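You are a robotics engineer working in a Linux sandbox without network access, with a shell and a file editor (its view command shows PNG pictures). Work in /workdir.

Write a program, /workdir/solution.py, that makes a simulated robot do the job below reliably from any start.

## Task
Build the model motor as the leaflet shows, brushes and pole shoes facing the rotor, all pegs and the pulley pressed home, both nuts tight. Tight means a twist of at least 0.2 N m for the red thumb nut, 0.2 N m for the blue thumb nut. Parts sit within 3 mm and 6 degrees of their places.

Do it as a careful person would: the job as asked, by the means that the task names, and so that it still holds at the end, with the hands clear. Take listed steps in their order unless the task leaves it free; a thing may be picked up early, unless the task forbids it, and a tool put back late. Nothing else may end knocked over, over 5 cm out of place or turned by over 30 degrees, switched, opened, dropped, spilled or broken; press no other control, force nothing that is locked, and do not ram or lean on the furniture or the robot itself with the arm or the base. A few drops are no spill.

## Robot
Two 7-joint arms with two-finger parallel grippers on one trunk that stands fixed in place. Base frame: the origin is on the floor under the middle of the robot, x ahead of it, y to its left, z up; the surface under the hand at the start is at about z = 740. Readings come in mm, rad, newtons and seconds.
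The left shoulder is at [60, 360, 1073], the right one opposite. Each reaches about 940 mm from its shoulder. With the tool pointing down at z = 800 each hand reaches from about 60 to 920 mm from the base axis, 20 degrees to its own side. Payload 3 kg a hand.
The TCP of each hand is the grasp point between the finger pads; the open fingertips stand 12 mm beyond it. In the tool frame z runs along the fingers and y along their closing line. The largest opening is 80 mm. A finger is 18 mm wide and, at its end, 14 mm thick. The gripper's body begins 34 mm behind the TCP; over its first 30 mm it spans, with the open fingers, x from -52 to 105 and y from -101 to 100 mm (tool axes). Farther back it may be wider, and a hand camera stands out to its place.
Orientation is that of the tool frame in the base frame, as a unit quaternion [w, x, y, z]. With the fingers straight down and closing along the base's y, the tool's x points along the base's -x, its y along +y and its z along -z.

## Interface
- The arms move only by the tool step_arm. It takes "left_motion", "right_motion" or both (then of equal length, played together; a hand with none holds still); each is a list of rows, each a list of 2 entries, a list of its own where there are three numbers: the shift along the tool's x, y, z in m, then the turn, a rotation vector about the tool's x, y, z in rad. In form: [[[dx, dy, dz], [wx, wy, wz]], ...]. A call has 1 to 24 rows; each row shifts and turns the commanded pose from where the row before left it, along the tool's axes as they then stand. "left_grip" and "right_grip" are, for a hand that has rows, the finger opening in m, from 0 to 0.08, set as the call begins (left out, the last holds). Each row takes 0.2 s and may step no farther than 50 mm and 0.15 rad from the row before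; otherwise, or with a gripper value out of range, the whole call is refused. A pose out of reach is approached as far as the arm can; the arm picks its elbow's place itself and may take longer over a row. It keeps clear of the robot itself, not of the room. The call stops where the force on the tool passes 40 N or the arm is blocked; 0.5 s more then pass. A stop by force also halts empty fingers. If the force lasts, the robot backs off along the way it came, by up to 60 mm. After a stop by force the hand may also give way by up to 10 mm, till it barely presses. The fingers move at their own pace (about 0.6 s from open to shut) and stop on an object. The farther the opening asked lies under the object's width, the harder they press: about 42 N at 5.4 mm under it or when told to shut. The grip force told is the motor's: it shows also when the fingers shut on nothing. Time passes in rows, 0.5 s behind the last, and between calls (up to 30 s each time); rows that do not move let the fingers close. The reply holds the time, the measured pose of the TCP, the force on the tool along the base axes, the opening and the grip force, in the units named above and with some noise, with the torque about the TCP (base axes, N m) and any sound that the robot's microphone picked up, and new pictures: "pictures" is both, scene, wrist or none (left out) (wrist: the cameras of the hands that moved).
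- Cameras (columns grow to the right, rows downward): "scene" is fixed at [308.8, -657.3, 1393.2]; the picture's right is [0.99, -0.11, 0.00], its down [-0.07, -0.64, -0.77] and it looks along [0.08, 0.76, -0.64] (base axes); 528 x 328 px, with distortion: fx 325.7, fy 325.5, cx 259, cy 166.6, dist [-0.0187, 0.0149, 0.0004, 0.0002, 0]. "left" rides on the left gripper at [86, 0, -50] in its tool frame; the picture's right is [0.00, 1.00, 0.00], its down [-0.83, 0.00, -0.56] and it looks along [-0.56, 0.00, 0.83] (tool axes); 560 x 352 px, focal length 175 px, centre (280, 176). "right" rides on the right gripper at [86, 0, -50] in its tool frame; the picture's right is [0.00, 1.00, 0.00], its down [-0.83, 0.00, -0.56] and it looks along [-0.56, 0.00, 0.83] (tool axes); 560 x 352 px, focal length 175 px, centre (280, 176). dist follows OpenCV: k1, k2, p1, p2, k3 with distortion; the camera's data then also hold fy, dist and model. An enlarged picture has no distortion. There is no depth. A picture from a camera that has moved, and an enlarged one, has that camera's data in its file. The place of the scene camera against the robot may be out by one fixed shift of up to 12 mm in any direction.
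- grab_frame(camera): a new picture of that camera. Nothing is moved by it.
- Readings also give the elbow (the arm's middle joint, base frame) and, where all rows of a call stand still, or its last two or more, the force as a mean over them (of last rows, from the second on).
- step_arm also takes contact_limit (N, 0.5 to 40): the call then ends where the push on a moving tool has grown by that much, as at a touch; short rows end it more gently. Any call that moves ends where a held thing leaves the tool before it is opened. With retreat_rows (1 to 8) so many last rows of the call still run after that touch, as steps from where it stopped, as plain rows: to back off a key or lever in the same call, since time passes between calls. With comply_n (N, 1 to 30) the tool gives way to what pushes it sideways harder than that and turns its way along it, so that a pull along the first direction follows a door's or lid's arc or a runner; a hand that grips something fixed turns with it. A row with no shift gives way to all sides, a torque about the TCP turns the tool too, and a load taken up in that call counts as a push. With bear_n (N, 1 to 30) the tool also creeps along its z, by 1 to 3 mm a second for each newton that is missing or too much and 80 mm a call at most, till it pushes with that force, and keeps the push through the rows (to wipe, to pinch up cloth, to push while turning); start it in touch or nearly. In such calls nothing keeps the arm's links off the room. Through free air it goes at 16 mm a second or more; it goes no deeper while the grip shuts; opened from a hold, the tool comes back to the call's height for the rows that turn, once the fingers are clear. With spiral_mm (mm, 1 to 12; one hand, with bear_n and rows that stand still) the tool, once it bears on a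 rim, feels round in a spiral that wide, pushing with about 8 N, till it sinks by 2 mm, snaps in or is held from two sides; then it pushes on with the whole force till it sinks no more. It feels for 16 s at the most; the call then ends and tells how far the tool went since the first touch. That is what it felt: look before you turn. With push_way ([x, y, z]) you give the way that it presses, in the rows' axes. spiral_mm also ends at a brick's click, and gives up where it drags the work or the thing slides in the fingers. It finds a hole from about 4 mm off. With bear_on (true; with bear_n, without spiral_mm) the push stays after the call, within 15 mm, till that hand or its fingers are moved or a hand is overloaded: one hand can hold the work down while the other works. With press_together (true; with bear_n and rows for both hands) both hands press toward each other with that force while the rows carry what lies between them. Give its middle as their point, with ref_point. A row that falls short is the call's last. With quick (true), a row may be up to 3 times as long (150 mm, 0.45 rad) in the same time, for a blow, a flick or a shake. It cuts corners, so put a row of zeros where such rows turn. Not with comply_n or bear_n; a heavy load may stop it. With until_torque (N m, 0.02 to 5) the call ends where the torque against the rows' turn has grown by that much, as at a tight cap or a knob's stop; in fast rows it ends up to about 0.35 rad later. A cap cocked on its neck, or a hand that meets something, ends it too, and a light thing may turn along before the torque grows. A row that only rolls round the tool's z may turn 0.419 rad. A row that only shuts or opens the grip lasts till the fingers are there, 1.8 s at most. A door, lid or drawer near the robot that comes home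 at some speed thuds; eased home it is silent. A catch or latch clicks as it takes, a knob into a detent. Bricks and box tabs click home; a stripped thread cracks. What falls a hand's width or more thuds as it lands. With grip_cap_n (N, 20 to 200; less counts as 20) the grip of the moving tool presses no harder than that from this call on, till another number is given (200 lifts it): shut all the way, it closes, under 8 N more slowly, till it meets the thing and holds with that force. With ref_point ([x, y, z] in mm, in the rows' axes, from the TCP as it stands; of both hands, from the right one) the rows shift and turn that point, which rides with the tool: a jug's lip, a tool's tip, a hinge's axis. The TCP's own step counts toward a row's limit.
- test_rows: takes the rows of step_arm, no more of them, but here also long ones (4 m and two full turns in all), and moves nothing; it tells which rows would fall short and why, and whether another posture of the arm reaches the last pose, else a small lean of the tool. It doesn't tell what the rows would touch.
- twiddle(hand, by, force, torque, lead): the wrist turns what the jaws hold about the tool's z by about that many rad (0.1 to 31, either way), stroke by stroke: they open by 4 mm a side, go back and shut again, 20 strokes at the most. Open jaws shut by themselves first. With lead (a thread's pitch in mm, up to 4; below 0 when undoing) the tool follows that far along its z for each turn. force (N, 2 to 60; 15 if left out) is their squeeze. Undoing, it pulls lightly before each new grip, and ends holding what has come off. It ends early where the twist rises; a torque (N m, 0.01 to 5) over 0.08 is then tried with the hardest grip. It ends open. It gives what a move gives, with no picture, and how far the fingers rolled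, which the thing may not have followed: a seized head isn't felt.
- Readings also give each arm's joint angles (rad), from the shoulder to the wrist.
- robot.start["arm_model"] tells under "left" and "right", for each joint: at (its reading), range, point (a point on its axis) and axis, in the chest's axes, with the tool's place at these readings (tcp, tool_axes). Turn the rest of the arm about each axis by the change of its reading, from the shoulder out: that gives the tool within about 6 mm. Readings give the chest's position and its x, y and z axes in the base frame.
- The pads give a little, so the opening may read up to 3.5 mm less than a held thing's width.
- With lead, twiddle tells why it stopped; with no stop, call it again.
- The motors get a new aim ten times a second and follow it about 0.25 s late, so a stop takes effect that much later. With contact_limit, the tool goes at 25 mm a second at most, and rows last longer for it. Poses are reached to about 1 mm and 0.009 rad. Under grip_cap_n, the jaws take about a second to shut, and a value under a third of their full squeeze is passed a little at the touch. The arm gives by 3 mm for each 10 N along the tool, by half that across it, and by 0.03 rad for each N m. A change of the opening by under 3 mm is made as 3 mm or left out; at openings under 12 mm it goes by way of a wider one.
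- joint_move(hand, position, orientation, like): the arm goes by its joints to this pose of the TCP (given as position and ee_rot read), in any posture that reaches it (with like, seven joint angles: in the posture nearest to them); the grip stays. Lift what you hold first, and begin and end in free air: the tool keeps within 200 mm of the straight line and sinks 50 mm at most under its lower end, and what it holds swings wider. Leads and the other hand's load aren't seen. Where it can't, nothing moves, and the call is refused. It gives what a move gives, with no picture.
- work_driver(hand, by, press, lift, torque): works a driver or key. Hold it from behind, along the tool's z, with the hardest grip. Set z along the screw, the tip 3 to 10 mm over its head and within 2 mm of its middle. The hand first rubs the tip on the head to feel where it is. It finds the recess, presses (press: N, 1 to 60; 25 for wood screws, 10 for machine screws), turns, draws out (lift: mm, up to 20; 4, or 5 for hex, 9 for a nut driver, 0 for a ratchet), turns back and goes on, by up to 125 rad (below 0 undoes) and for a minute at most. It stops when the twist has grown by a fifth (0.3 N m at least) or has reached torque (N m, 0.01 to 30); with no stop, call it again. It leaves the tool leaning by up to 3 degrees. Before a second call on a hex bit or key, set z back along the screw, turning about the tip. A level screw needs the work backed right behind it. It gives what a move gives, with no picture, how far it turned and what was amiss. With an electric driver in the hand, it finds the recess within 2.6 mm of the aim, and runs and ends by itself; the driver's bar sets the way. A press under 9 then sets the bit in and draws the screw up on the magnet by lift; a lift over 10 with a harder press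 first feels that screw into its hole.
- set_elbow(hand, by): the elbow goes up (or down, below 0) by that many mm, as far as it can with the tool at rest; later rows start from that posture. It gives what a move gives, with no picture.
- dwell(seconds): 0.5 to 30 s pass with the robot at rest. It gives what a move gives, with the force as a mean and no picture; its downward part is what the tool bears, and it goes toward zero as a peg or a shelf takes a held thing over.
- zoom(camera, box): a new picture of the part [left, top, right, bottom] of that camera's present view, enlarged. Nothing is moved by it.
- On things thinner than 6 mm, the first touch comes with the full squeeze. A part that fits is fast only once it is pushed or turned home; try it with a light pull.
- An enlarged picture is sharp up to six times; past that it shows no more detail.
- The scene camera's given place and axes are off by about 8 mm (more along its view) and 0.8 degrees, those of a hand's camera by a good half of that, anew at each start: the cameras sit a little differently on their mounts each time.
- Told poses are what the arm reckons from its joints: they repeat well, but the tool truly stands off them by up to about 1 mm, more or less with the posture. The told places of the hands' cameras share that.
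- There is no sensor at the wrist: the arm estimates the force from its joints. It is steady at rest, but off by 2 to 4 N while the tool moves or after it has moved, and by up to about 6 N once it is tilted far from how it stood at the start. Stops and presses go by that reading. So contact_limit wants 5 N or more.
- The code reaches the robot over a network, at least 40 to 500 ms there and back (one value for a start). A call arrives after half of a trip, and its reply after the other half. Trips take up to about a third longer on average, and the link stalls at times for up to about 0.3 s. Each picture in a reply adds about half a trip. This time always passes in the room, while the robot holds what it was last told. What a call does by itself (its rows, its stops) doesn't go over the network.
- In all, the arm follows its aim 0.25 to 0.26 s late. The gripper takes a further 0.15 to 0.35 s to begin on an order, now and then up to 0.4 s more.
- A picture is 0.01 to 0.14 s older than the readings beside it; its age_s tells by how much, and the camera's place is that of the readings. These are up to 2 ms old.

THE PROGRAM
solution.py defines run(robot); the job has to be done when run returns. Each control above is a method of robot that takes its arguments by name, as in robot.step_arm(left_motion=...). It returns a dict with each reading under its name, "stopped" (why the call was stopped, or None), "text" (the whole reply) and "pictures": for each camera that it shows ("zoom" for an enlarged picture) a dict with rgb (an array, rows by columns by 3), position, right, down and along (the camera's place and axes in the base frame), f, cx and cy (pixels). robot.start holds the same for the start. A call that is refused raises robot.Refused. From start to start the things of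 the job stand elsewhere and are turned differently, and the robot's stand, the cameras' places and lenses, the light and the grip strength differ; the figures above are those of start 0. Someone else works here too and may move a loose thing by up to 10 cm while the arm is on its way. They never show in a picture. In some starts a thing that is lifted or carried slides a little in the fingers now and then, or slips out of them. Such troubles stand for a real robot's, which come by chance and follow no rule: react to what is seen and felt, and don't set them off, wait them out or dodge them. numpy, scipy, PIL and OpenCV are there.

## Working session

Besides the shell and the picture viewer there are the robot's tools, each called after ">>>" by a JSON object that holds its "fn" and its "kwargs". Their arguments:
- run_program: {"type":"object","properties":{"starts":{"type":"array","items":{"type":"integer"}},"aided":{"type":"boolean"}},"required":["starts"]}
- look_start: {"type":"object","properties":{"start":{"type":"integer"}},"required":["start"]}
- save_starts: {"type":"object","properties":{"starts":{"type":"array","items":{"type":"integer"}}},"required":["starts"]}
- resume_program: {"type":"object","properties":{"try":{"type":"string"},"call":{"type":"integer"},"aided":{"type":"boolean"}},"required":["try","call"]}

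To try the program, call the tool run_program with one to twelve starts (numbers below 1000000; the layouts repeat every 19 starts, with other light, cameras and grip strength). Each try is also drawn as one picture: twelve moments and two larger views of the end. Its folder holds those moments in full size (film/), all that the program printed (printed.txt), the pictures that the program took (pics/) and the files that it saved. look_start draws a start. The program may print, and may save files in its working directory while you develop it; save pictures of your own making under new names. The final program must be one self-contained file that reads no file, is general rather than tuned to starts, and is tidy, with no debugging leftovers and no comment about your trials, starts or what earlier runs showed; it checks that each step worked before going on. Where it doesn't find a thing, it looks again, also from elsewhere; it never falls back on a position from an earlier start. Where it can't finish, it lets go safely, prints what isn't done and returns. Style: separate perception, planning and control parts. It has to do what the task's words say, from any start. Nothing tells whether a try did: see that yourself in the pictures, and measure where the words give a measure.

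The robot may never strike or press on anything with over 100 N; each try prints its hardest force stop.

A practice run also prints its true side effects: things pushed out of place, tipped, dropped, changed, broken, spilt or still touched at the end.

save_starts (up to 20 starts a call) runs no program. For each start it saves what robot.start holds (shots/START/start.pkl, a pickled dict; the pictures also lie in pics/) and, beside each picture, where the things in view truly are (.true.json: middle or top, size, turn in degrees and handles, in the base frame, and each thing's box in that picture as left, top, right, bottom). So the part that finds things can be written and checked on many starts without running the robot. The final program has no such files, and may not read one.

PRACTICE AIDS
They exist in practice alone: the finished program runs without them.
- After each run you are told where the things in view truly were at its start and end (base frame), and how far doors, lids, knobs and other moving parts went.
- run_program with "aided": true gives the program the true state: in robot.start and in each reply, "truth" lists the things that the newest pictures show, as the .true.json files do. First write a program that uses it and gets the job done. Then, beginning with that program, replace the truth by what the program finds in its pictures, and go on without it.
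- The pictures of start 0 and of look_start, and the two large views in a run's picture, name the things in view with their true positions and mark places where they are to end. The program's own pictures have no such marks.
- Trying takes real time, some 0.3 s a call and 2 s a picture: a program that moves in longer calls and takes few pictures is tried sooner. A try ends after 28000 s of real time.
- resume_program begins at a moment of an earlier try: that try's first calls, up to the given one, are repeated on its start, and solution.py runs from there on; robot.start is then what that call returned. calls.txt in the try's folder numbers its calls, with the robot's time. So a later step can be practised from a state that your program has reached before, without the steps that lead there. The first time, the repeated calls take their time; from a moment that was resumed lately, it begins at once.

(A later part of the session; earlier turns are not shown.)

```bash
cd /workdir && cat src/d_search.py
```

```text
# ======================================================================================
# Perception: finding things in wide views of the table
# ======================================================================================

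# Red against green, yellow against blue and log brightness against the white table: (means, spreads).
TONES = {
    "red": ((0.35, 0.19, -0.7), (0.10, 0.08, 0.7)), "orange": ((0.26, 0.30, -0.55), (0.07, 0.07, 0.6)),
    "yellow": ((0.06, 0.29, -0.25), (0.05, 0.08, 0.6)), "green": ((-0.23, 0.03, -0.7), (0.09, 0.07, 0.7)),
    "blue": ((-0.08, -0.26, -0.6), (0.06, 0.07, 0.7)), "black": ((0.0, -0.015, -1.35), (0.04, 0.045, 0.5)),
    "white": ((0.0, -0.01, 0.05), (0.035, 0.04, 0.4)), "metal": ((-0.01, -0.02, -0.3), (0.035, 0.045, 0.6)),
    "grey": ((-0.01, -0.02, -0.25), (0.03, 0.035, 0.4)), "iron": ((0.02, 0.0, -0.65), (0.07, 0.07, 0.6)),
    "brass": ((0.08, 0.27, -0.5), (0.08, 0.11, 0.8)), "copper": ((0.22, 0.24, -0.8), (0.11, 0.10, 0.8)),
    "wood": ((0.07, 0.125, -0.38), (0.035, 0.04, 0.5)),
}
COLOURS = list(TONES)
SLANTS = 8
SURE = 0.55
FIRST_GUESSES, ALL_GUESSES = 7, 22


def sphere(count):
    """Directions spread evenly over the sphere."""
    z = 1 - (2 * np.arange(count) + 1) / count
    angles = np.arange(count) * np.pi * (3 - np.sqrt(5))
    return np.column_stack([np.sqrt(1 - z * z) * np.cos(angles), np.sqrt(1 - z * z) * np.sin(angles), z])


SIGHT_LINES = sphere(240)


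def white_of(rgb):
    """The colour of the white table top in a picture that shows plenty of it."""
    pixels = rgb.reshape(-1, 3).astype(float)
    darkest = pixels.min(axis=1)
    low, high = np.percentile(darkest, [85, 97])
    return pixels[(darkest >= low) & (darkest <= high)].mean(axis=0)


def packed(maps):
    return np.array([np.int8(np.rint(values * FINE)) for values in maps])


class Panorama(View):
    """A wide view with half-sized maps of how well each pixel suits a colour or an edge's slant."""

    def __init__(self, picture, white, tool, mount, hiders=()):
        super().__init__(picture, tool, mount, hiders)
        red, green, blue = (self.smoothed()[::2, ::2] / white).astype(np.float32).transpose(2, 0, 1)
        total = red + green + blue + 0.1
        tones = np.stack([(red - green) / total, ((red + green) / 2 - blue) / total, np.log(total / 3)], axis=-1)
        self.likeness = packed(np.exp(-0.5 * np.sum(((tones - np.float32(mean)) / np.float32(spread)) ** 2, axis=-1))
                               for mean, spread in TONES.values())
        gx, gy = (slope / FINE for slope in self.slopes)
        xx, yy, xy = np.sum(gx * gx, axis=2), np.sum(gy * gy, axis=2), np.sum(gx * gy, axis=2)
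        strength, slant = self.strength(np.sqrt(xx + yy) / 1.5), np.arctan2(2 * xy, xx - yy)
        self.edges = packed(cv2.dilate(strength * np.exp(2.5 * (np.cos(slant - 2 * np.pi * k / SLANTS) - 1)),
                                       np.ones((2, 2)))[::2, ::2] for k in range(SLANTS))
        self.widened = {}

    def half_pixels(self, length):
        """About how many pixels of the maps a length on the table spans."""
        return length * self.focal / 2 / (self.camera[2, 3] - TABLE)

    def near_edges(self, slack):
        """The edge maps, widened by slack mm, and weakened where edges run all ways."""
        slack = max(round(self.half_pixels(slack)), 1)
        if slack not in self.widened:
            kernel = cv2.getStructuringElement(cv2.MORPH_ELLIPSE, (2 * slack - 1, 2 * slack - 1))
            maps = np.array([cv2.GaussianBlur(cv2.dilate(edges / FINE, kernel), (0, 0), 0.8 * slack) for edges in self.edges])
            self.widened[slack] = packed(maps - 0.5 * maps.mean(axis=0))
        return self.widened[slack]

    def promise(self, shape):
        """High where the shape's colours and edges of several slants come together."""
        reach = self.half_pixels(min(shape.radius, 60))
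        promise = cv2.GaussianBlur(self.likeness[COLOURS.index(shape.colours[0])] / FINE, (0, 0), reach / 5)
        for colour in {"brass", "copper"}.intersection(shape.colours):
            patches = cv2.blur(self.likeness[COLOURS.index(colour)] / FINE, (3, 3))
            promise *= 0.1 + np.minimum(cv2.dilate(patches, np.ones((int(2 * reach),) * 2)), 0.6)
        slants = np.array([cv2.blur(edges / FINE, (int(2.2 * reach),) * 2) for edges in self.edges]).clip(0)
        return promise * np.minimum(np.sqrt(np.max(slants[:SLANTS // 2] * slants[SLANTS // 2:], axis=0)), 0.025)

    def look_up(self, maps, layers, in_camera):
        scale = self.focal / 2 / np.maximum(in_camera[..., 2], 1)
        column, row = (np.clip(in_camera[..., k] * scale + (self.centre[k] / 2 + 0.5), 0, maps.shape[2 - k] - 1)
                       .astype(np.int32) for k in (0, 1))
        return maps[layers, row, column].mean(axis=-1) / FINE


@functools.lru_cache(maxsize=None)
def looks_of(shape, sight_line):
    """Edge and surface samples (about the middle) that show from one of the sight lines, and how telling they are."""
    eye = shape.middle + 400 * SIGHT_LINES[sight_line]
    edges, skin = shape.edges_seen_from(eye), shape.skin_seen_from(eye)
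    edges = edges if len(edges) else np.arange(len(shape.edge_points))
    lengths = np.cumsum(shape.edge_weights[edges] * np.linalg.norm(
        np.cross(shape.edge_tangents[edges], SIGHT_LINES[sight_line]), axis=1))
    edges = edges[np.searchsorted(lengths, (np.arange(72) + 0.5) / 72 * lengths[-1])]
    telling = (len(skin) / len(shape.skin_points)) ** 0.3
    skin = skin[np.linspace(0, len(skin) - 1, 32).astype(int)]
    return (shape.edge_points[edges] - shape.middle, shape.edge_tangents[edges], shape.skin_points[skin] - shape.middle,
            np.array([COLOURS.index(colour) for colour in shape.skin_colours[skin]]), telling)


class Templates:
    """A shape in many attitudes, as a panorama would show it near one point."""

    def __init__(self, shape, view, rotations, near):
        self.view = view
        self.eye, self.axes = view.camera[:3, 3], view.camera[:3, :3]
        sight_lines = np.argmax((unit(self.eye - near) @ rotations) @ SIGHT_LINES.T, axis=1)
        *samples, self.colours, self.telling = map(np.array, zip(*(looks_of(shape, k) for k in sight_lines)))
        self.edges, tangents, self.skin = (np.float32(rows @ rotations.transpose(0, 2, 1) @ self.axes) for rows in samples)
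        seen = self.edges + (near - self.eye) @ self.axes
        along = view.pixels(seen + tangents) - view.pixels(seen)
        self.slants = np.rint(np.arctan2(along[..., 0], -along[..., 1]) / np.pi * SLANTS).astype(int) % SLANTS

    def scores(self, attitudes, middles, slack, stride=1):
        """How well edges and colours agree, for pairs of an attitude's index and a place of the middle."""
        view, middles = self.view, np.float32((middles - self.eye) @ self.axes)[:, None]
        some = attitudes, slice(None, None, stride)
        edges = view.look_up(view.near_edges(slack), self.slants[some], middles + self.edges[some])
        colours = view.look_up(view.likeness, self.colours[some], middles + self.skin[some])
        return edges * (0.2 + colours) * self.telling[attitudes]


def attitudes_of(thing, rests, step):
    """Rotations for all headings of the rests, without look-alikes, and the middle's height for each."""
    twins = np.array(thing.twins)[:, :3, :3]
    rotations, heights = np.empty((0, 3, 3)), []
    for up, lift in rests:
        height = TABLE + lift - np.min((thing.shape.corners - thing.shape.middle) @ up)
        for degrees in np.arange(*thing.headings, step):
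            rotation = (turn("z", degrees) @ upright(up))[:3, :3]
            traces = rotations.reshape(-1, 9) @ (rotation @ twins).reshape(-1, 9).T
            if np.all(traces < 1 + 2 * np.cos(np.radians(0.8 * step))):
                rotations = np.vstack([rotations, rotation[None]])
                heights.append(height)
    return rotations, np.array(heights)


def scan(shape, view, spots, rotations, heights, slack):
    """Tries the shape in every attitude on the sight lines to some neighbouring spots; gives (score, pose) pairs."""
    eye = view.camera[:3, 3]
    middles = eye + (spots - eye) * ((heights[:, None] - eye[2]) / (spots[:, 2] - eye[2]))[..., None]
    templates = Templates(shape, view, rotations, middles.mean(axis=(0, 1)))
    attitude, spot = np.indices(middles.shape[:2]).reshape(2, -1)
    for stride, keep in ((5, len(spot) // 25 + 100), (1, 30)):
        scores = np.concatenate([templates.scores(attitude[some], middles[attitude[some], spot[some]], slack, stride)
                                 for some in np.array_split(np.arange(len(spot)), len(spot) // 8000 + 1)])
        best = np.argsort(-scores)[:keep]
        attitude, spot, scores = attitude[best], spot[best], scores[best]
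    return [(score, pose(middles[a, s], rotations[a]) @ pose(-shape.middle)) for score, a, s in zip(scores, attitude, spot)]


def likely_spots(shape, views, area, others, step, count):
    """Free spots of the area where the shape might lie, each with the view that looks most steeply on it."""
    xs, ys = (np.arange(low, high, step) for low, high in area)
    spots = np.stack([*np.meshgrid(xs, ys), np.full((len(ys), len(xs)), TABLE + 10)], axis=-1).reshape(-1, 3)
    steepness, promise = np.zeros((2, len(views), len(spots)))
    for k, view in enumerate(views):
        pixels = view.project(spots)
        whole = view.contains(pixels, 2 * view.half_pixels(min(shape.radius, 60)))
        steepness[k] = unit(view.camera[:3, 3] - spots)[:, 2] * (0.5 * view.contains(pixels) + whole)
        inside = np.flatnonzero(steepness[k] > 0)
        if len(inside):
            promise[k, inside] = view.promise(shape)[tuple((pixels[inside, ::-1] / 2).astype(int).T)]
    chosen = steepness.argmax(axis=0)
    promise = promise[chosen, np.arange(len(spots))]
    order = np.argsort(-promise)
    order = order[promise[order] > 0.02 * promise.max()]
    for other, frame in others:
        near = np.linalg.norm(spots[order] - carry(frame, other.middle), axis=1) < other.radius + 10
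        near[near] = other.depth(carry(inverse(frame), spots[order[near]] - (0, 0, 3))) < -1
        order = order[~near]
    return spots[order[:count]], chosen[order[:count]]


def same_pose(thing, a, b, distance, degrees):
    return (np.linalg.norm(carry(a, thing.shape.middle) - carry(b, thing.shape.middle)) < distance
            and any(gap(a @ twin, b)[1] < degrees for twin in thing.twins))


def is_platform(shape):
    """Whether parts may lie on it: the holders, the rests and the base."""
    return shape.colours[0] in ("wood", "grey")


def onto_platform(shape, frame, view, others):
    """Slides a pose that was guessed on the table up the line of sight, if a platform is under it."""
    middle = carry(frame, shape.middle)
    ray = view.camera[:3, 3] - middle
    lifted = pose(HOLDER_HEIGHT * ray / ray[2]) @ frame
    probe = np.r_[carry(lifted, shape.middle)[:2], TABLE + HOLDER_HEIGHT - 3]
    on_top = any(is_platform(other) and other.depth(carry(inverse(place), probe)) < -3 for other, place in others)
    return lifted if on_top else frame


def guesses(thing, views, area, others, rests):
    """The best distinct coarse poses of a thing, then the best of further places; each with the view that gave it.

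    It is tried on the given rests or, with none, any way up.
    """
    shape, any_way_up = thing.shape, not rests
    slack = np.clip(shape.radius / 22, 1.5, 5) + any_way_up
    step = np.clip(np.degrees(3 * slack / shape.radius), 16 if any_way_up else 4, 20)
    rotations, heights = attitudes_of(thing, rests or [(up, 0) for up in sphere(int(40000 / step ** 2))], step)
    taken = [body for body in others if not (isinstance(thing, Part) and is_platform(body[0]))]
    spots, chosen = likely_spots(shape, views, area, taken, 1.0 + 1.3 * slack, 1500000 // len(rotations))
    cells = np.column_stack([chosen, spots[:, :2] // 70])
    found = []
    for cell in np.unique(cells, axis=0):
        view, here = views[int(cell[0])], spots[np.all(cells == cell, axis=1)]
        found += [(score, frame, view) for score, frame in scan(shape, view, here, rotations, heights, slack)]
    found.sort(key=lambda entry: -entry[0])
    kept = []
    for score, frame, view in found:
        apart = (6 * slack, 30) if len(kept) < FIRST_GUESSES else (12 + shape.radius / 3, 100)
        if len(kept) < ALL_GUESSES and score > 0.4 * found[0][0] and not any(
                same_pose(thing, frame, other, *apart) for other, _ in kept):
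            kept.append((frame, view))
    return [(onto_platform(shape, frame, view, others), view) for frame, view in kept]


def climb(shape, views, frame, steps, count=200):
    """Improves a coarse pose by trying ever smaller random changes; the rows of steps span them."""
    random = np.random.default_rng(0)
    for size in 0.7 ** np.arange(7):
        changes = size * random.normal(size=(count, len(steps))) @ steps
        middle = carry(frame, shape.middle)
        rotations = Rotation.from_rotvec(changes[:, 3:]).as_matrix() @ frame[:3, :3]
        scores = sum(Templates(shape, view, rotations, middle).scores(np.arange(count), middle + changes[:, :3], 3 * size)
                     for view in views)
        frame = about_middle(shape, frame, changes[np.argsort(-scores)[:count // 25]].mean(axis=0))
    return frame


def colour_support(shape, views, frame, others):
    """How well the shape's visible surface has its colours (0 to 1)."""
    values, groups = [np.zeros(1)], [np.array([COLOURS.index(shape.colours[0])])]
    for view in views:
        index = shape.skin_seen_from(carry(inverse(frame), view.camera[:3, 3]))[::2]
        points = carry(frame, shape.skin_points[index])
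        shown = view.shows(points, others)
        columns, rows = (view.project(points[shown]) / 2 + 0.5).astype(int).T
        groups.append(np.array([COLOURS.index(colour) for colour in shape.skin_colours[index[shown]]], int))
        values.append(view.likeness[groups[-1], rows, columns] / FINE)
    values = np.concatenate(values)
    return strict_mean(values, np.ones(len(values)), np.concatenate(groups))


def clearances(points, others):
    """How far each point is from the table and the other things; negative inside them."""
    rooms, middle = points[:, 2] - TABLE, points.mean(axis=0)
    reach = np.linalg.norm(points - middle, axis=1).max()
    for other, place in others:
        if np.linalg.norm(carry(place, other.middle) - middle) < other.radius + reach:
            rooms = np.minimum(rooms, other.depth(carry(inverse(place), points)))
    return rooms


def overlap(shape, frame, others):
    """How deep the shape reaches into the table or into other things; negative: how far it floats above them."""
    return -clearances(carry(frame, shape.cloud[::4]), others).min()


def is_borne(shape, frame, others):
    """Whether the shape could stay in this pose: it touches something on every side of its centre."""
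    points = carry(frame, shape.cloud)
    rooms = clearances(points, others)
    feet = points[rooms < max(rooms.min(), 0) + 2.5] - carry(frame, shape.centre)
    return all((feet @ way[:3, 0]).max() > -3 for way in round_about("z", 30))


def out_of_table(shape, frame):
    """The pose, raised by what little it may have sunk into the table."""
    return shift(z=np.clip(TABLE - carry(frame, shape.corners)[:, 2].min(), 0, 2.5)) @ frame


def belief_in(shape, views, frame, others):
    """0 to 1: how surely the panoramas show the shape at this pose."""
    support, length = edge_support(shape, views, frame, others, 1.2)
    sound = np.interp(overlap(shape, frame, others), (-35, -12, 4, 8), (0, 1, 1, 0))
    sound *= min(length / (1.5 * min(shape.radius, 50)), 1) * (1 if is_borne(shape, frame, others) else 0.75)
    return support * min(colour_support(shape, views, frame, others) / 0.5, 1) * sound


def views_onto(point, views):
    return [view for view in views
            if view.contains(view.project(point), 20) and unit(view.camera[:3, 3] - point)[2] > 0.65]


def sharpen(thing, frame, view, views, others):
    """Fits a coarse pose to all views, both as it lies and free to tilt and rise; gives (belief, pose)."""
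    shape, middle = thing.shape, carry(frame, thing.shape.middle)
    views = list(dict.fromkeys([view, *views_onto(middle, views)]))
    steps = np.diag([3, 3, 1, 0.2, 0.2, min(6 / shape.radius, 0.15)])
    lying, poses = [climb(shape, views, frame, steps[[0, 1, 5]], 100)], []
    if isinstance(thing, Part):
        ray = unit(view.camera[:3, 3] - middle)
        free = climb(shape, views, pose(7 * ray) @ frame, np.vstack([steps, [*(9 * ray), 0, 0, 0]]))
        free = fit_pose(shape, views, free, (2, 2, 3, 5, 5, 3), (3, 2, 1.5, 1.2), others)
        lying.append(thing.rest_near(free, 3.5, 7))
        poses.append((0.0, out_of_table(shape, free)))
    poses += [(0.04, fit_pose(shape, views, place, (2, 2, 0.1, 0.1, 0.1, 2), (3, 2, 1.2), others))
              for place in lying if place is not None]
    return max(((bonus + belief_in(shape, views, place, others), place) for bonus, place in poses), key=first)


def area_around(point, reach):
    return (point[0] - reach, point[0] + reach), (point[1] - reach, point[1] + reach)


def find(thing, views, area, others, mistaken=()):
    """The likeliest pose of a thing within an area ((x from, to), (y from, to)), but for mistaken ones; as (belief, pose).

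    A part that is not found as it usually lies is sought on its other faces, and then any way up.
    """
    finds = [(0.0, None)]
    enough = SURE if thing.last_seen is None else SURE + 0.15

    def seek(where, rests):
        for count, (frame, view) in enumerate(guesses(thing, views, where, others, rests)):
            if count < FIRST_GUESSES or max(map(first, finds)) < SURE + 0.1:
                belief, frame = sharpen(thing, frame, view, views, others)
                if not any(same_pose(thing, frame, wrong, 5, 20) for wrong in mistaken):
                    finds.append((belief, frame))

    for rests in [thing.rests, *([[(up, 0)] for up in thing.odd_ups] + [[]] if isinstance(thing, Part) else [])]:
        seek(area, rests)
        if max(map(first, finds)) > enough:
            break
    else:
        belief, frame = max(finds, key=first)
        if isinstance(thing, Part) and belief > 0.1:
            seek(area_around(carry(frame, thing.shape.middle), 30), [])
    return max(finds, key=first)
```

```bash
cd /workdir && cat src/b_kit.py
```

```text
# ======================================================================================
# The kit. Every part is described as it stands in the finished motor: z up, x along the
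# rotor towards the pulley, the origin in the middle of the face that it sits on.
# ======================================================================================

TABLE = 740.0
BASE_HEIGHT = 22.0
AXIS_HEIGHT = 35.9
HOLDER_HEIGHT = 20.0
LEAFLET_PANEL = 100.5
ALONG_X = turn("y", 90)


def peg(x, y, length):
    return lathe([(2, 0), (2, 1.6 - length), (0.8, -length)], "metal", shift(x, y), sides=12)


def post_shape(colour):
    solids = [box((-7, 7), (-24, 24), (0, 27), colour), box((-7, 7), (-8.3, 8.3), (27, 31.3), "brass")]
    strokes = [(np.array([x, y, 27.0]), np.array([x, 8.3 * np.sign(y), 27]), unit([x, 0, 0]))
               for x in (-7, 7) for y in (-24, 24)]
    cheek = [(4.5, 31.3), (8.3, 31.3), (8.3, 41), (6.6, 41), (4.5, 38.4)]
    for side in (-1, 1):
        solids += [box((-7, 7), (8.3 * side, 24 * side), (27, 41), colour), peg(0, 15 * side, 14),
                   Solid([(x, y * side, z) for x in (-7, 7) for y, z in cheek], "brass")]
        strokes += circle(np.array([0, 15 * side, 41]), 4.0)
    return Shape(solids, strokes)


def cap_shape(colour):
    return Shape([box((-6.7, 6.7), (-23.7, 23.7), (0.3, 14.7), colour), peg(0, -15, 10), peg(0, 15, 10)])


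def brush_shape(colour):
    return Shape([box((-6.75, 6.75), (-12.75, 12.75), (0.25, 47.75), colour), peg(0, -7, 14), peg(0, 7, 14),
                  box((-4, 4), (13, 19), (32, 40), "brass"), box((-3, 3), (19, 23.3), (33, 39), "black")])


def shoe_shape(colour):
    lip = [[(11, 38), (11, 56), (13.5, 56), (13.5, 46)], [(13.5, 46), (13.5, 56), (19, 56), (19, 53.5)]]
    solids = [box((-18, 18), (-11, 11), (0, 56), colour), peg(-9.5, 0, 14), peg(9.5, 0, 14),
              lathe([(7.9, 56), (7.9, 82.5), (6.5, 84)], "iron"),
              lathe([(2.8, 84), (2.8, 102), (2, 103)], "metal", sides=12)]
    solids += [Solid([(x, y, z) for x in (-18, 18) for y, z in piece], colour, outline=False) for piece in lip]
    rim = [(11, 38), (13.5, 46), (19, 53.5), (19, 56), (11, 56)]
    strokes = [(np.array([x, *a]), np.array([x, *b]), unit([x, 0, 0])) for x in (-18, 18) for a, b in zip(rim, rim[1:])]
    strokes += [(np.array([-18, 19, 56.0]), np.array([18, 19, 56.0]), facing) for facing in (UP, unit([0, 1, -0.5]))]
    return Shape(solids, strokes)


def rotor_shape():
    def drum(profile, colour):
        return lathe(profile, colour, ALONG_X)

    return Shape([drum([(20, -10), (20, 30)], "iron"), drum([(3, -87), (4, -86), (4, 85), (3, 86)], "metal"),
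                  drum([(7, -66), (7, -61)], "brass"), drum([(7, 45), (7, 50)], "brass"),
                  drum([(8.8, -50), (8.8, -26)], "copper"),
                  drum([(12, -18), (16.3, -15.3), (18, -13), (18, -10)], "copper"),
                  drum([(18, 30), (18, 33), (16.3, 35.3), (12, 38)], "copper")])


def pulley_shape():
    profiles = [[(17, -8), (17, -6), (13, -2)], [(13, -2), (13, 2)], [(13, 2), (17, 6), (17, 8)]]
    return Shape([lathe(profile, "orange", ALONG_X, sides=32) for profile in profiles],
                 circle(np.array([0, 0, -8.0]), 5.1, -1, ALONG_X))


def coil_shape():
    return Shape([lathe([(18.5, 0), (18.5, 2)], "black", sides=32), lathe([(17, 2), (17, 25)], "copper", sides=32),
                  lathe([(18.5, 25), (18.5, 27)], "black", sides=32)],
                 circle(np.array([0, 0, 27.0]), 8.5) + circle(np.zeros(3), 8.5, -1))


def bridge_shape():
    holes = [circle(np.array([0, y, z]), 3.8, facing) for y in (-33, 33) for z, facing in ((10, 1), (0, -1))]
    return Shape([box((-12, 12), (-47, 47), (0, 10), "metal")], sum(holes, []))


def nut_shape(colour):
    return Shape([lathe([(12.7, 4), (12.7, 14)], colour, sides=32), lathe([(7, 0), (7, 4)], colour, sides=16)],
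                 circle(np.array([0, 0, 14.0]), 3.1) + circle(np.zeros(3), 3.1, -1))


SOCKETS = [(x, y * side, 0.0) for x, y in ((-74, 15), (58, 15), (-38, 26), (-38, 40), (0.5, 33), (19.5, 33))
           for side in (-1, 1)]


# Changes of pose after which the base's outline or its markings look much the same from afar.
BASE_LOOK_ALIKES = [np.eye(4), turn("z", 180), shift(-16) @ turn("z", 180), shift(16) @ turn("z", 180), shift(14), shift(-14)]


def base_shape():
    strokes = [stroke for socket in SOCKETS for stroke in circle(np.array(socket), 2.6)]
    for x, y, half_x, half_y in ((-74, 0, 8.5, 25.5), (58, 0, 8.5, 25.5), (-38, -33, 9, 15), (-38, 33, 9, 15),
                                 (10, -33, 20, 13), (10, 33, 20, 13)):
        strokes += rectangle((x, y, 0), half_x, half_y) + rectangle((x, y, 0), half_x - 1.6, half_y - 1.6)
    return Shape([box((-95, 95), (-65, 65), (-BASE_HEIGHT, 0), "grey")], strokes, spacing=2.5)


def holder_shape():
    return Shape([box((-56, 56), (-70, 70), (0, HOLDER_HEIGHT), "wood")], spacing=2.5)


def leaflet_foot_shape():
    """The lowest row of the leaflet's pictures on its sloping stand; x points to the stand's back."""
    slope = turn("y", -60)
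    lines = [((s, -201), (s, 201)) for s in (13.3, 100.4)] + [((6, -210), (6, 210))]
    lines += [((13.3, y), (100.4, y)) for y in (-210, *LEAFLET_PANEL * np.arange(-2, 3), 210)]
    strokes = [(carry(slope, (*a, 0)), carry(slope, (*b, 0)), slope[:3, 2]) for a, b in lines]
    strip = [(x, y, z) for x, z in ((3, 5.2), (52, 90), (52, 5.2)) for y in (-210, 210)]
    return Shape([Solid(strip, "white", outline=False)], strokes, spacing=4)


def leaflet_shape():
    return Shape([Solid([(x, y, z) for x, z in ((0, 0), (153, 265), (196, 0)) for y in (-210, 210)], "white")], spacing=4)


def rotor_rest_shape():
    """In the frame of the rotor that lies on it."""
    return Shape([box((-85, 90), (-22, 22), (-30, -24), "wood")]
                 + [box((x - 5, x + 5), (side * 4.5, side * 13.5), (-24, 3), "wood") for x in (-74, 58) for side in (-1, 1)],
                 spacing=2.5)


def pulley_rest_shape():
    """In the frame of the pulley that stands on it."""
    return Shape([box((-24, 24), (-24, 24), (-22, -12), "wood")], spacing=2.5)


HALF_TURN = [np.eye(4), turn("z", 180)]


def round_about(axis, step=15):
    return [turn(axis, degrees) for degrees in range(0, 360, step)]


@dataclass(eq=False)
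class Thing:
    """Something on the table, and where it is believed to be.

    rests: the ways it usually lies, as (its axis that points up, height of its lowest point).
    twins: the turns that leave it looking the same. last_seen: where it was before it went missing.
    headings: the range of degrees by which it may be turned on the table.
    """
    name: str
    shape: Shape
    rests: list
    twins: list
    frame: np.ndarray = None
    headings = (0, 360)
    last_seen = None
    mounted = False

    @property
    def body(self):
        return self.shape, self.frame

    @property
    def middle(self):
        return carry(self.frame, self.shape.middle)

    @property
    def corners(self):
        return carry(self.frame, self.shape.corners)

    @property
    def cloud(self):
        return carry(self.frame, self.shape.cloud)

    def forget(self):
        if self.frame is not None:
            self.last_seen, self.frame = self.middle, None

    def rest_near(self, frame, distance, degrees):
        """A pose within these bounds of the given one in which it lies in a usual way, or None."""
        middle = carry(frame, self.shape.middle)
        for (up, lift), twin, level in itertools.product(self.rests, self.twins, (0, HOLDER_HEIGHT)):
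            leaning = (frame @ twin)[:3, :3] @ up
            if leaning[2] > np.cos(np.radians(degrees)):
                resting = pose(middle, rotation_of(np.cross(leaning, UP))) @ pose(-middle) @ frame
                rise = TABLE + level + lift - carry(resting, self.shape.corners)[:, 2].min()
                if abs(rise) < distance:
                    return shift(z=rise) @ resting
        return None

    def lies_at_rest(self):
        return self.rest_near(self.frame, 1.5, 2.2) is not None


@dataclass(eq=False)
class Part(Thing):
    """A part of the motor.

    seat: its pose on the base. travel: how far it slides home along way, once it has entered.
    bite: how far it must have entered to be past the rim.
    fit: "pressed", "loose" or "screwed". pinches: (point, closing axis, width) where jaws can hold it.
    span: how far apart along y two fingertips can bear on it to turn it on the table.
    levers: the parts that may be lifted while it is pushed on.
    fast: whether it has snapped home or is screwed tight. presses: how often it has borne the hardest push.
    """
    seat: np.ndarray = None
    travel: float = 0.0
    fit: str = "pressed"
    pinches: list = field(default_factory=list)
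    way: np.ndarray = field(default_factory=lambda: -Z)
    bite: float = 3.0
    span: float = 0.0
    levers: list = field(default_factory=list)
    fast = False
    presses = 0

    def odd_ups(self):
        """The axes that may point up after a fall, other than the usual ones and without look-alikes."""
        ups = [up for up, _ in self.rests]
        for up in self.shape.stable_ups:
            if all(up @ twin[:3, :3] @ known < 0.99 for twin in self.twins for known in ups):
                ups.append(up)
        return ups[len(self.rests):]

    @property
    def goes_on_sideways(self):
        return self.way[2] == 0

    @property
    def sits_firmly(self):
        return self.fit == "pressed" and not self.goes_on_sideways


def motor_parts():
    """The parts in the order of the leaflet."""
    flat = [(X, 0), (-X, 0)]

    def post(colour, x):
        pinches = [((0, 0, z), Y, 48) for z in (8, 15, 22, 29, 35)] + [((0, 0, 20.5), Z, 41)]
        pinches += [((0, y, z), X, 14) for y in (-15, 0, 15) for z in (9, 20)] + [((0, 15, 33), X, 14), ((0, -15, 33), X, 14)]
        return Part(f"{colour} post", post_shape(colour), flat[:1], HALF_TURN, None, shift(x), 14, "pressed", pinches)

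    def cap(colour, x):
        pinches = [((0, 0, 7.5), Y, 47.5), ((0, 0, 7.5), Z, 14.5)] + [((0, y, 7.5), X, 13.5) for y in (-14, 0, 14)]
        return Part(f"{colour} cap", cap_shape(colour), flat[:1], HALF_TURN, None, shift(x, 0, 41), 10, "pressed", pinches)

    def brush(colour, side):
        pinches = [((0, 0, z), Y, 25.5) for z in (8, 14, 20)] + [((0, 0, z), X, 13.5) for z in (10, 25, 40)]
        seat = shift(-38, 33 * side) @ turn("z", 90 + 90 * side)
        return Part(f"{colour} brush holder", brush_shape(colour), flat, [np.eye(4)], None, seat, 14, "pressed", pinches)

    def shoe(colour, side):
        pinches = [((0, 0, z), X, 36) for z in (10, 22, 34, 46)] + [((0, 0, z), Y, 22) for z in (12, 26)]
        pinches += [((0, 0, 72), turn("z", degrees)[:3, 0], 15.8) for degrees in (0, 45, 90, 135)]
        rests = [(Y, 0), (unit([0, -1, 0.145]), 0)]
        seat = shift(10, 33 * side) @ turn("z", 90 + 90 * side)
        return Part(f"{colour} pole shoe", shoe_shape(colour), rests, [np.eye(4)], None, seat, 14, "pressed", pinches)

    def coil(name, side):
        twins = [flip @ spin for flip in (np.eye(4), shift(z=27) @ turn("x", 180)) for spin in round_about("z")]
        pinches = [((0, 0, 13.5), Y, 37), ((0, 0, 13.5), Z, 27)]
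        return Part(name, coil_shape(), [(Z, 0)], twins, None, shift(10, 33 * side, 56), 28, "loose", pinches)

    def nut(colour, side):
        return Part(f"{colour} nut", nut_shape(colour), [(Z, 0)], round_about("z"), None, shift(10, 33 * side, 94),
                    9, "screwed", [((0, 0, z), Y, 25.5) for z in (9, 7.5)], bite=1.6)

    rotor = Part("rotor", rotor_shape(), [(Z, 10), (Z, 0)], round_about("x"), None, shift(z=AXIS_HEIGHT), 10, "loose",
                 [((10, 0, 0), Y, 40)])
    caps = [cap("black", -74), cap("white", 58)]
    pulley = Part("pulley", pulley_shape(), [(Z, 5), *flat], round_about("x"), None, shift(82, 0, AXIS_HEIGHT), 12,
                  "pressed", [((0, 0, 0), Y, 34), ((0, 0, 5), X, 16)], -X, bite=4.2, levers=caps)
    twins = [flip @ spin for flip in (np.eye(4), shift(z=10) @ turn("x", 180)) for spin in HALF_TURN]
    bridge = Part("bridge", bridge_shape(), [(Z, 0)], twins, None, shift(10, 0, 84), 19, "loose",
                  [((0, y, z), X, 24) for y in (0, -14, 14, -28, 28, -40, 40, -47, 47) for z in (3.5, 6.5)]
                  + [((0, 0, 5), Z, 10)], span=56)
    return [post("black", -74), post("white", 58), rotor, *caps, pulley,
            brush("yellow", -1), brush("green", 1), shoe("red", -1), shoe("blue", 1),
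            coil("first coil", 1), coil("second coil", -1), bridge, nut("red", -1), nut("blue", 1)]


# The hand as boxes (x, y and z ranges) in the tool frame: body, rear block, camera, its rod, wrist.
HAND_BODY = [(-20, 20, -101, 101, -48, -34), (-26, 26, -102, 102, -70, -48), (-32, 32, -102, 102, -150, -70),
             (-52, -20, -17, 17, -82, -45), (70, 108, -17, 17, -84, -46), (25, 75, -8, 8, -104, -66),
             (-46, 46, -46, 46, -215, -105)]
FINGER = [(-9, 9, 0, 15, -7, 12), (-10, 10, 9, 21, -16, -7), (-11, 11, 12, 27.5, -34, -16)]


def finger_boxes(opening):
    half = opening / 2
    return [(x0, x1, *sorted((side * (half + y0), side * (half + y1))), z0, z1)
            for side in (-1, 1) for x0, x1, y0, y1, z0, z1 in FINGER]


@functools.lru_cache(maxsize=None)
def hand_shape(opening, with_camera=True):
    """The hand at a whole-numbered opening; without the camera it is what that camera sees of it."""
    boxes = np.array(finger_boxes(opening) + (HAND_BODY if with_camera else HAND_BODY[:3]), float)
    if not with_camera:
        boxes += (-1, 1) * 3
    return Shape([box(*b.reshape(3, 2), "hand") for b in boxes], spacing=4)
```

```bash
cd /workdir && sed -n 1,340p src/f_planner.py
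```

```text
BODY_MARGIN = 4.0
LIMB_RADIUS = 70.0
TRUNK_RADIUS = 120.0
JAW_PLAY = 8.0
LEAST_ROOM = 0.8


@functools.lru_cache(maxsize=None)
def hand_boxes(opening):
    """Middles and half sizes of the hand's boxes; the six of the fingers come first."""
    ranges = np.vstack([finger_boxes(opening), np.add(HAND_BODY, (-BODY_MARGIN, BODY_MARGIN) * 3)]).reshape(-1, 3, 2)
    return ranges.mean(axis=2), np.diff(ranges, axis=2)[..., 0] / 2


def room_for(boxes, tool, points, enough=8.0):
    """The least distance from boxes in the tool's frame to the points, up to enough."""
    middles, halves = boxes
    local = (points - tool[:3, 3]) @ tool[:3, :3]
    local = local[local[:, 2] < (middles + halves)[:, 2].max() + enough]
    local = local[np.all(np.abs(local[:, :2]) < (np.abs(middles) + halves)[:, :2].max(axis=0) + enough, axis=1)]
    outside = np.maximum(np.abs(local[:, None] - middles) - halves, 0)
    return np.sqrt(np.einsum("nbd,nbd->nb", outside, outside).min(initial=enough ** 2))


def room_along(boxes, tools, points):
    room = np.inf
    for tool in tools:
        room = min(room, room_for(boxes, tool, points))
        if room < LEAST_ROOM:
            break
    return room


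def lowest_points(boxes, tool):
    middles, halves = boxes
    return tool[2, 3] + middles @ tool[2, :3] - halves @ np.abs(tool[2, :3])


def clears_table(tool, opening):
    heights = lowest_points(hand_boxes(opening), tool) - TABLE
    return heights[:6].min() > 0 and heights[6:].min() > 12


def hands_apart(one, others):
    """How far apart at least the two hands are, for one grasp and several others on the same part."""
    (middles, halves), relative = hand_boxes(one.opening), inverse(one.tool) @ np.array([g.tool for g in others])
    other_middles, other_halves = np.array([hand_boxes(g.opening) for g in others]).transpose(1, 0, 2, 3)
    rotations = relative[:, :3, :3]
    offsets = (other_middles @ rotations.transpose(0, 2, 1) + relative[:, None, :3, 3])[:, None] - middles[:, None]
    along_one = np.abs(offsets) - halves[:, None] - (other_halves @ np.abs(rotations).transpose(0, 2, 1))[:, None]
    along_other = np.abs(offsets @ rotations[:, None]) - other_halves[:, None] - (halves @ np.abs(rotations))[:, :, None]
    return np.maximum(along_one, along_other).max(axis=3).min(axis=(1, 2))


def tilt_of(tool):
    return np.degrees(np.arccos(np.clip(-tool[2, 2], -1, 1)))


def cramp(room):
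    """The cost of having little room."""
    return 3.0 * max(1 - room / 6, 0) ** 2


@dataclass(eq=False)
class Grasp:
    """The tool's pose in a part's frame. Grasps of one family differ only by a twin of the part."""
    tool: np.ndarray
    width: float
    contact: np.ndarray
    cost: float = 0.0
    family: int = -1

    @property
    def opening(self):
        return round(self.width + JAW_PLAY)

    def moved(self, before=np.eye(4), back=0.0):
        return Grasp(before @ self.tool @ shift(z=-back), self.width, carry(before, self.contact), self.cost, self.family)


def kind_of(grasp, frame):
    """Searches are spread over these kinds of grasps, so that no one kind uses up their patience."""
    return grasp.width, round(tilt_of(frame @ grasp.tool) / 15)


@functools.lru_cache(maxsize=None)
def grasps_of(part):
    """One grasp of each family: the pads lie well on the part, and the rest of the hand keeps off it."""
    pad = np.array([(x, 0, z) for x in (-7, -3.5, 0, 3.5, 7) for z in (-5, -0.5, 4, 7.2, 10.5)])
    shape, grasps = part.shape, []
    for point, axis, width in part.pinches:
        square = frame_from(point, axis, X if abs(axis[2]) > 0.9 else Z)
        for degrees, back in itertools.product(range(0, 360, 15), (0, 3.5, 7, 10.5)):
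            tool = square @ turn("y", degrees) @ shift(z=-back)
            touching = np.all([shape.depth(carry(tool, pad + side * (width / 2 - 1.8) * Y)) < 0 for side in (-1, 1)], axis=0)
            if touching.sum() < 4 or pad[touching, 2].min() > 5:
                continue
            contact = pad[touching].mean(axis=0)
            cost = 2 * max(1 - touching.sum() / 16, 0) + np.linalg.norm(contact - (0, 0, 3)) / 10
            for flipped in (tool, tool @ turn("z", 180)):
                if room_along(hand_boxes(width + 3), (flipped, flipped @ shift(z=-15)), shape.cloud[::2]) > LEAST_ROOM:
                    grasps.append(Grasp(flipped, width, carry(tool, contact), cost, len(grasps)))
    return grasps


def most_upright(part, grasp, ups):
    """The attitudes of a held part with one of the axes up, those with the steepest tool first."""
    return sorted((upright(up) @ twin for up in ups for twin in part.twins), key=lambda turned: tilt_of(turned @ grasp.tool))


def leanings(part, grasp):
    """(cost, attitude) from which a held part settles the way it usually lies, once it is let go."""
    attitude = most_upright(part, grasp, [part.rests[0][0]])[0]
    axis = unit(np.cross(UP, (attitude @ grasp.tool)[:3, 2]))
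    return [((lean / 12) ** 2, pose(rotation=rotation_of(np.radians(lean) * axis)) @ attitude) for lean in (0, 10, 20, 30)]


def restings(part, grasp, attitudes):
    """(cost, pose) of a held part over the origin, as low as it and the hand allow, for each (cost, attitude)."""
    poses = []
    for cost, attitude in attitudes:
        middle, foot = carry(attitude, part.shape.middle), carry(attitude, part.shape.corners)[:, 2].min()
        hand = lowest_points(hand_boxes(grasp.opening), attitude @ grasp.tool).min() - 0.5
        resting = shift(-middle[0], -middle[1], -min(foot, hand)) @ attitude
        poses.append((cost + (tilt_of(resting @ grasp.tool) / 25) ** 2 + max(foot - hand, 0), resting))
    return poses


class Scene:
    """Where everything is believed to be. A thing whose place is not known has no frame."""

    def __init__(self):
        self.base = Thing("base", base_shape(), [(Z, 0)], [np.eye(4)])
        self.holders = [Thing("parts holder", holder_shape(), [(Z, 0)], HALF_TURN) for _ in range(2)]
        self.parts = motor_parts()
        self.fixtures = []
        self.motor_shapes = {}

    def things(self, *without):
        things = [self.base, *self.holders, *self.fixtures, *self.parts]
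        return [thing for thing in things if thing.frame is not None and thing not in without]

    def bodies(self, *without):
        return [thing.body for thing in self.things(*without)]

    def cloud(self, near, reach, without):
        """Points on the things that come within reach of a place."""
        points = np.vstack([np.empty((0, 3))] + [thing.cloud for thing in self.things(without)
                                                 if np.linalg.norm(thing.middle - near) < reach + thing.shape.radius])
        return points[(points[:, 2] > TABLE + 1) & (np.linalg.norm(points - near, axis=1) < reach)]

    def loose(self, *without):
        return [part for part in self.parts if not part.mounted and part.frame is not None and part not in without]

    def mounted(self):
        return [part for part in self.parts if part.mounted]

    def seat_of(self, part):
        return self.base.frame @ part.seat

    def motor(self):
        """The base with what is on it so far, as one thing; the edges of parts with play do not count."""
        parts = tuple(self.mounted())
        if parts not in self.motor_shapes:
            self.motor_shapes[parts] = joined([(self.base.shape, np.eye(4), True)]
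                                              + [(part.shape, part.seat, part.sits_firmly) for part in parts])
        return Thing("motor", self.motor_shapes[parts], self.base.rests, self.base.twins, self.base.frame)

    def standing_out(self, part):
        """How far a part that has entered its seat still stands out of it; None if it is elsewhere."""
        for twin in part.twins if part.frame is not None else ():
            off = inverse(self.seat_of(part)) @ part.frame @ twin
            out = -off[:3, 3] @ part.way
            if -3 < out < part.travel + 2 and gap(off, pose(-out * part.way))[0] < 3.5 and gap(off, np.eye(4))[1] < 13:
                return out
        return None

    @contextlib.contextmanager
    def supposing(self, frames):
        """Puts things at other places (or nowhere) for the while."""
        before = {thing: thing.frame for thing in frames}
        try:
            for thing, frame in frames.items():
                thing.frame = frame
            yield
        finally:
            for thing, frame in before.items():
                thing.frame = frame

    def forget_motor(self):
        for thing in [self.base, *self.mounted()]:
            thing.forget()

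    def move_base(self, frame):
        self.base.frame = frame
        for part in self.mounted():
            part.frame = self.seat_of(part)


@dataclass
class Stop:
    """A grasp of one arm on a part at one place."""
    side: str
    grasp: Grasp
    frame: np.ndarray
    joints: np.ndarray
    cost: float

    @property
    def tool(self):
        return self.frame @ self.grasp.tool


def cheapest(candidates, complete, patience=25):
    """The best completion of (cost so far, ...) candidates; complete gives (added cost, result) or None."""
    best_cost, best = np.inf, None
    for count, (cost, *rest) in enumerate(sorted(candidates, key=first)):
        if cost > best_cost - 0.1 or count > (patience if best is not None else 8 * patience):
            break
        done = complete(*rest)
        if done is not None and cost + done[0] < best_cost:
            best_cost, best = cost + done[0], done[1]
    return best_cost, best


class Planner:
    """Chooses grasps, handovers, free spots and safe ways for the arms."""

    HANDOVER_COST = 4.0

    def __init__(self, scene, kinematics):
        self.scene, self.kinematics = scene, kinematics
        self.postures = {}
        self.ground = np.empty((0, 2))
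        self.shunned = []

    @staticmethod
    def other(side):
        return "left" if side == "right" else "right"

    def limb_is_clear(self, side, joints):
        limb = self.kinematics[side].limb(joints)
        rooms = [limb[:, 2].min() - TABLE - 60, np.linalg.norm(limb[:, :2], axis=1).min() - TRUNK_RADIUS]
        rooms += [thing.shape.depth(carry(inverse(thing.frame), limb)).min()
                  for thing in self.scene.fixtures if thing.corners[:, 2].max() > TABLE + 60]
        return min(rooms) > LIMB_RADIUS

    def posture(self, side, tool):
        """(strain, joints) of a sound posture that also lets the hand draw back and up, or None."""
        key = side, *np.round(tool[:3, 3] / 2), *np.round(tool[:3, :3].ravel(), 2)
        if key not in self.postures:
            kinematics, self.postures[key] = self.kinematics[side], None
            aways = tool @ shift(z=-85), shift(z=75) @ tool
            joints = kinematics.posture(tool) if all(map(kinematics.may_reach, (tool, *aways))) else None
            if joints is not None and self.limb_is_clear(side, joints):
                drawn = [kinematics.solve(away, joints) for away in aways]
                if all(posture is not None for posture in drawn):
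                    self.postures[key] = max(kinematics.strain(joints), 0.7 * max(map(kinematics.strain, drawn))), joints
        return self.postures[key]

    def shun(self, side, tool):
        """Notes a pose at which an arm had no success, so that further plans rather take others."""
        self.shunned.append((side, tool))

    def stop(self, side, grasp, frame):
        tool = frame @ grasp.tool
        posture = self.posture(side, tool)
        if posture is None or posture[0] > 6:
            return None
        failures = sum(by == side and np.all(np.less(gap(tool, place), (100, 20))) for by, place in self.shunned)
        return Stop(side, grasp, frame, posture[1], posture[0] + 4 * failures)

    def pick_options(self, part, skews=(0,)):
        """(cost, grasp, frame) for the ways of taking a part from where it lies.

        With a skew (degrees) the jaws come at it askance, and turn it to that frame as they shut.
        """
        options, centre = [], part.shape.skin_points.mean(axis=0)
        for twin, grasp, skew in itertools.product(part.twins, grasps_of(part), skews):
            grasp, frame = grasp.moved(twin), part.frame
            if skew:
                frame = frame @ grasp.tool @ turn("x", skew) @ inverse(grasp.tool)
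            tool = frame @ grasp.tool
            if tilt_of(tool) < 46 and clears_table(tool, grasp.opening):
                lever = np.linalg.norm(frame[:2, :3] @ (grasp.contact - centre))
                options.append((grasp.cost + (tilt_of(tool) / 25) ** 2 + lever / 20 + abs(skew) / 4, grasp, frame))
        cloud = self.scene.cloud(part.middle, 250, part)
        roomy, counts = [], collections.Counter()
        for cost, grasp, frame in sorted(options, key=first):
            if counts[kind_of(grasp, frame)] < 70:
                room = room_along(hand_boxes(grasp.opening), [frame @ grasp.tool @ shift(z=-back)
                                                              for back in (0, 14, 35, 60, 85)], cloud)
                if room > LEAST_ROOM:
                    roomy.append((cost + cramp(room), grasp, frame))
                    counts[kind_of(grasp, frame)] += 1
        return roomy

    def bracing(self):
        """The Stop at which a hand holds the far post against the push on the pulley."""
        post = self.scene.parts[0]
        side = "left" if self.scene.base.frame[1, 0] < 0 else "right"
        grasp = Grasp(frame_from((0, 0, 41), Y, -Z), 48, np.array([0.0, 0.0, 37.0]))
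        return self.stop(side, grasp, self.scene.seat_of(post))

    def may_place(self, part, side):
        return not part.goes_on_sideways or side != self.bracing().side

    def around_seat(self, part):
        """Points on what the hand must keep off while it brings a part home."""
        cloud = self.scene.cloud(self.scene.seat_of(part)[:3, 3], 250, part)
        if part.goes_on_sideways:
            cloud = np.vstack([cloud, carry(self.bracing().tool, hand_shape(56).cloud)])
        return cloud

    def placing_cost(self, part, grasp, seat, cloud, held=False):
        """What it costs to bring a part home with this grasp, or None if the hand does not fit.

        A grasp that is only planned must leave more to spare than one that is already held.
        """
        tool, limit = seat @ grasp.tool, 48 if held else 36
        if tilt_of(tool) > (limit / 4 if part.fit == "screwed" else limit) or not clears_table(tool, grasp.opening):
            return None
        on_the_way = (tool, pose(-part.travel * seat[:3, :3] @ part.way) @ tool, tool @ shift(z=-15))
        room = room_along(hand_boxes(grasp.opening - 2 * held), on_the_way, cloud)
        if room < LEAST_ROOM:
            return None
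        lever = np.linalg.norm(np.cross(grasp.contact - part.shape.skin_points.mean(axis=0), part.way))
        eye = carry(inverse(self.scene.base.frame) @ tool, NOMINAL_MOUNT[:3, 3])
        unseen = part.seat[2, 3] == 0 and eye[1] * np.sign(part.seat[1, 3]) < 0
        return 1.5 * grasp.cost + (tilt_of(tool) / 18) ** 2 + lever / 10 + cramp(room) + 2 * unseen

    def place_options(self, part):
        """(cost, grasp, seat) for the ways of bringing a part home."""
        seat, cloud = self.scene.seat_of(part), self.around_seat(part)
        options = [(self.placing_cost(part, grasp.moved(twin), seat, cloud), grasp.moved(twin), seat)
                   for twin, grasp in itertools.product(part.twins, grasps_of(part))
                   if (seat @ twin @ grasp.tool)[2, 2] < -0.8]
        return [option for option in options if option[0] is not None]
```

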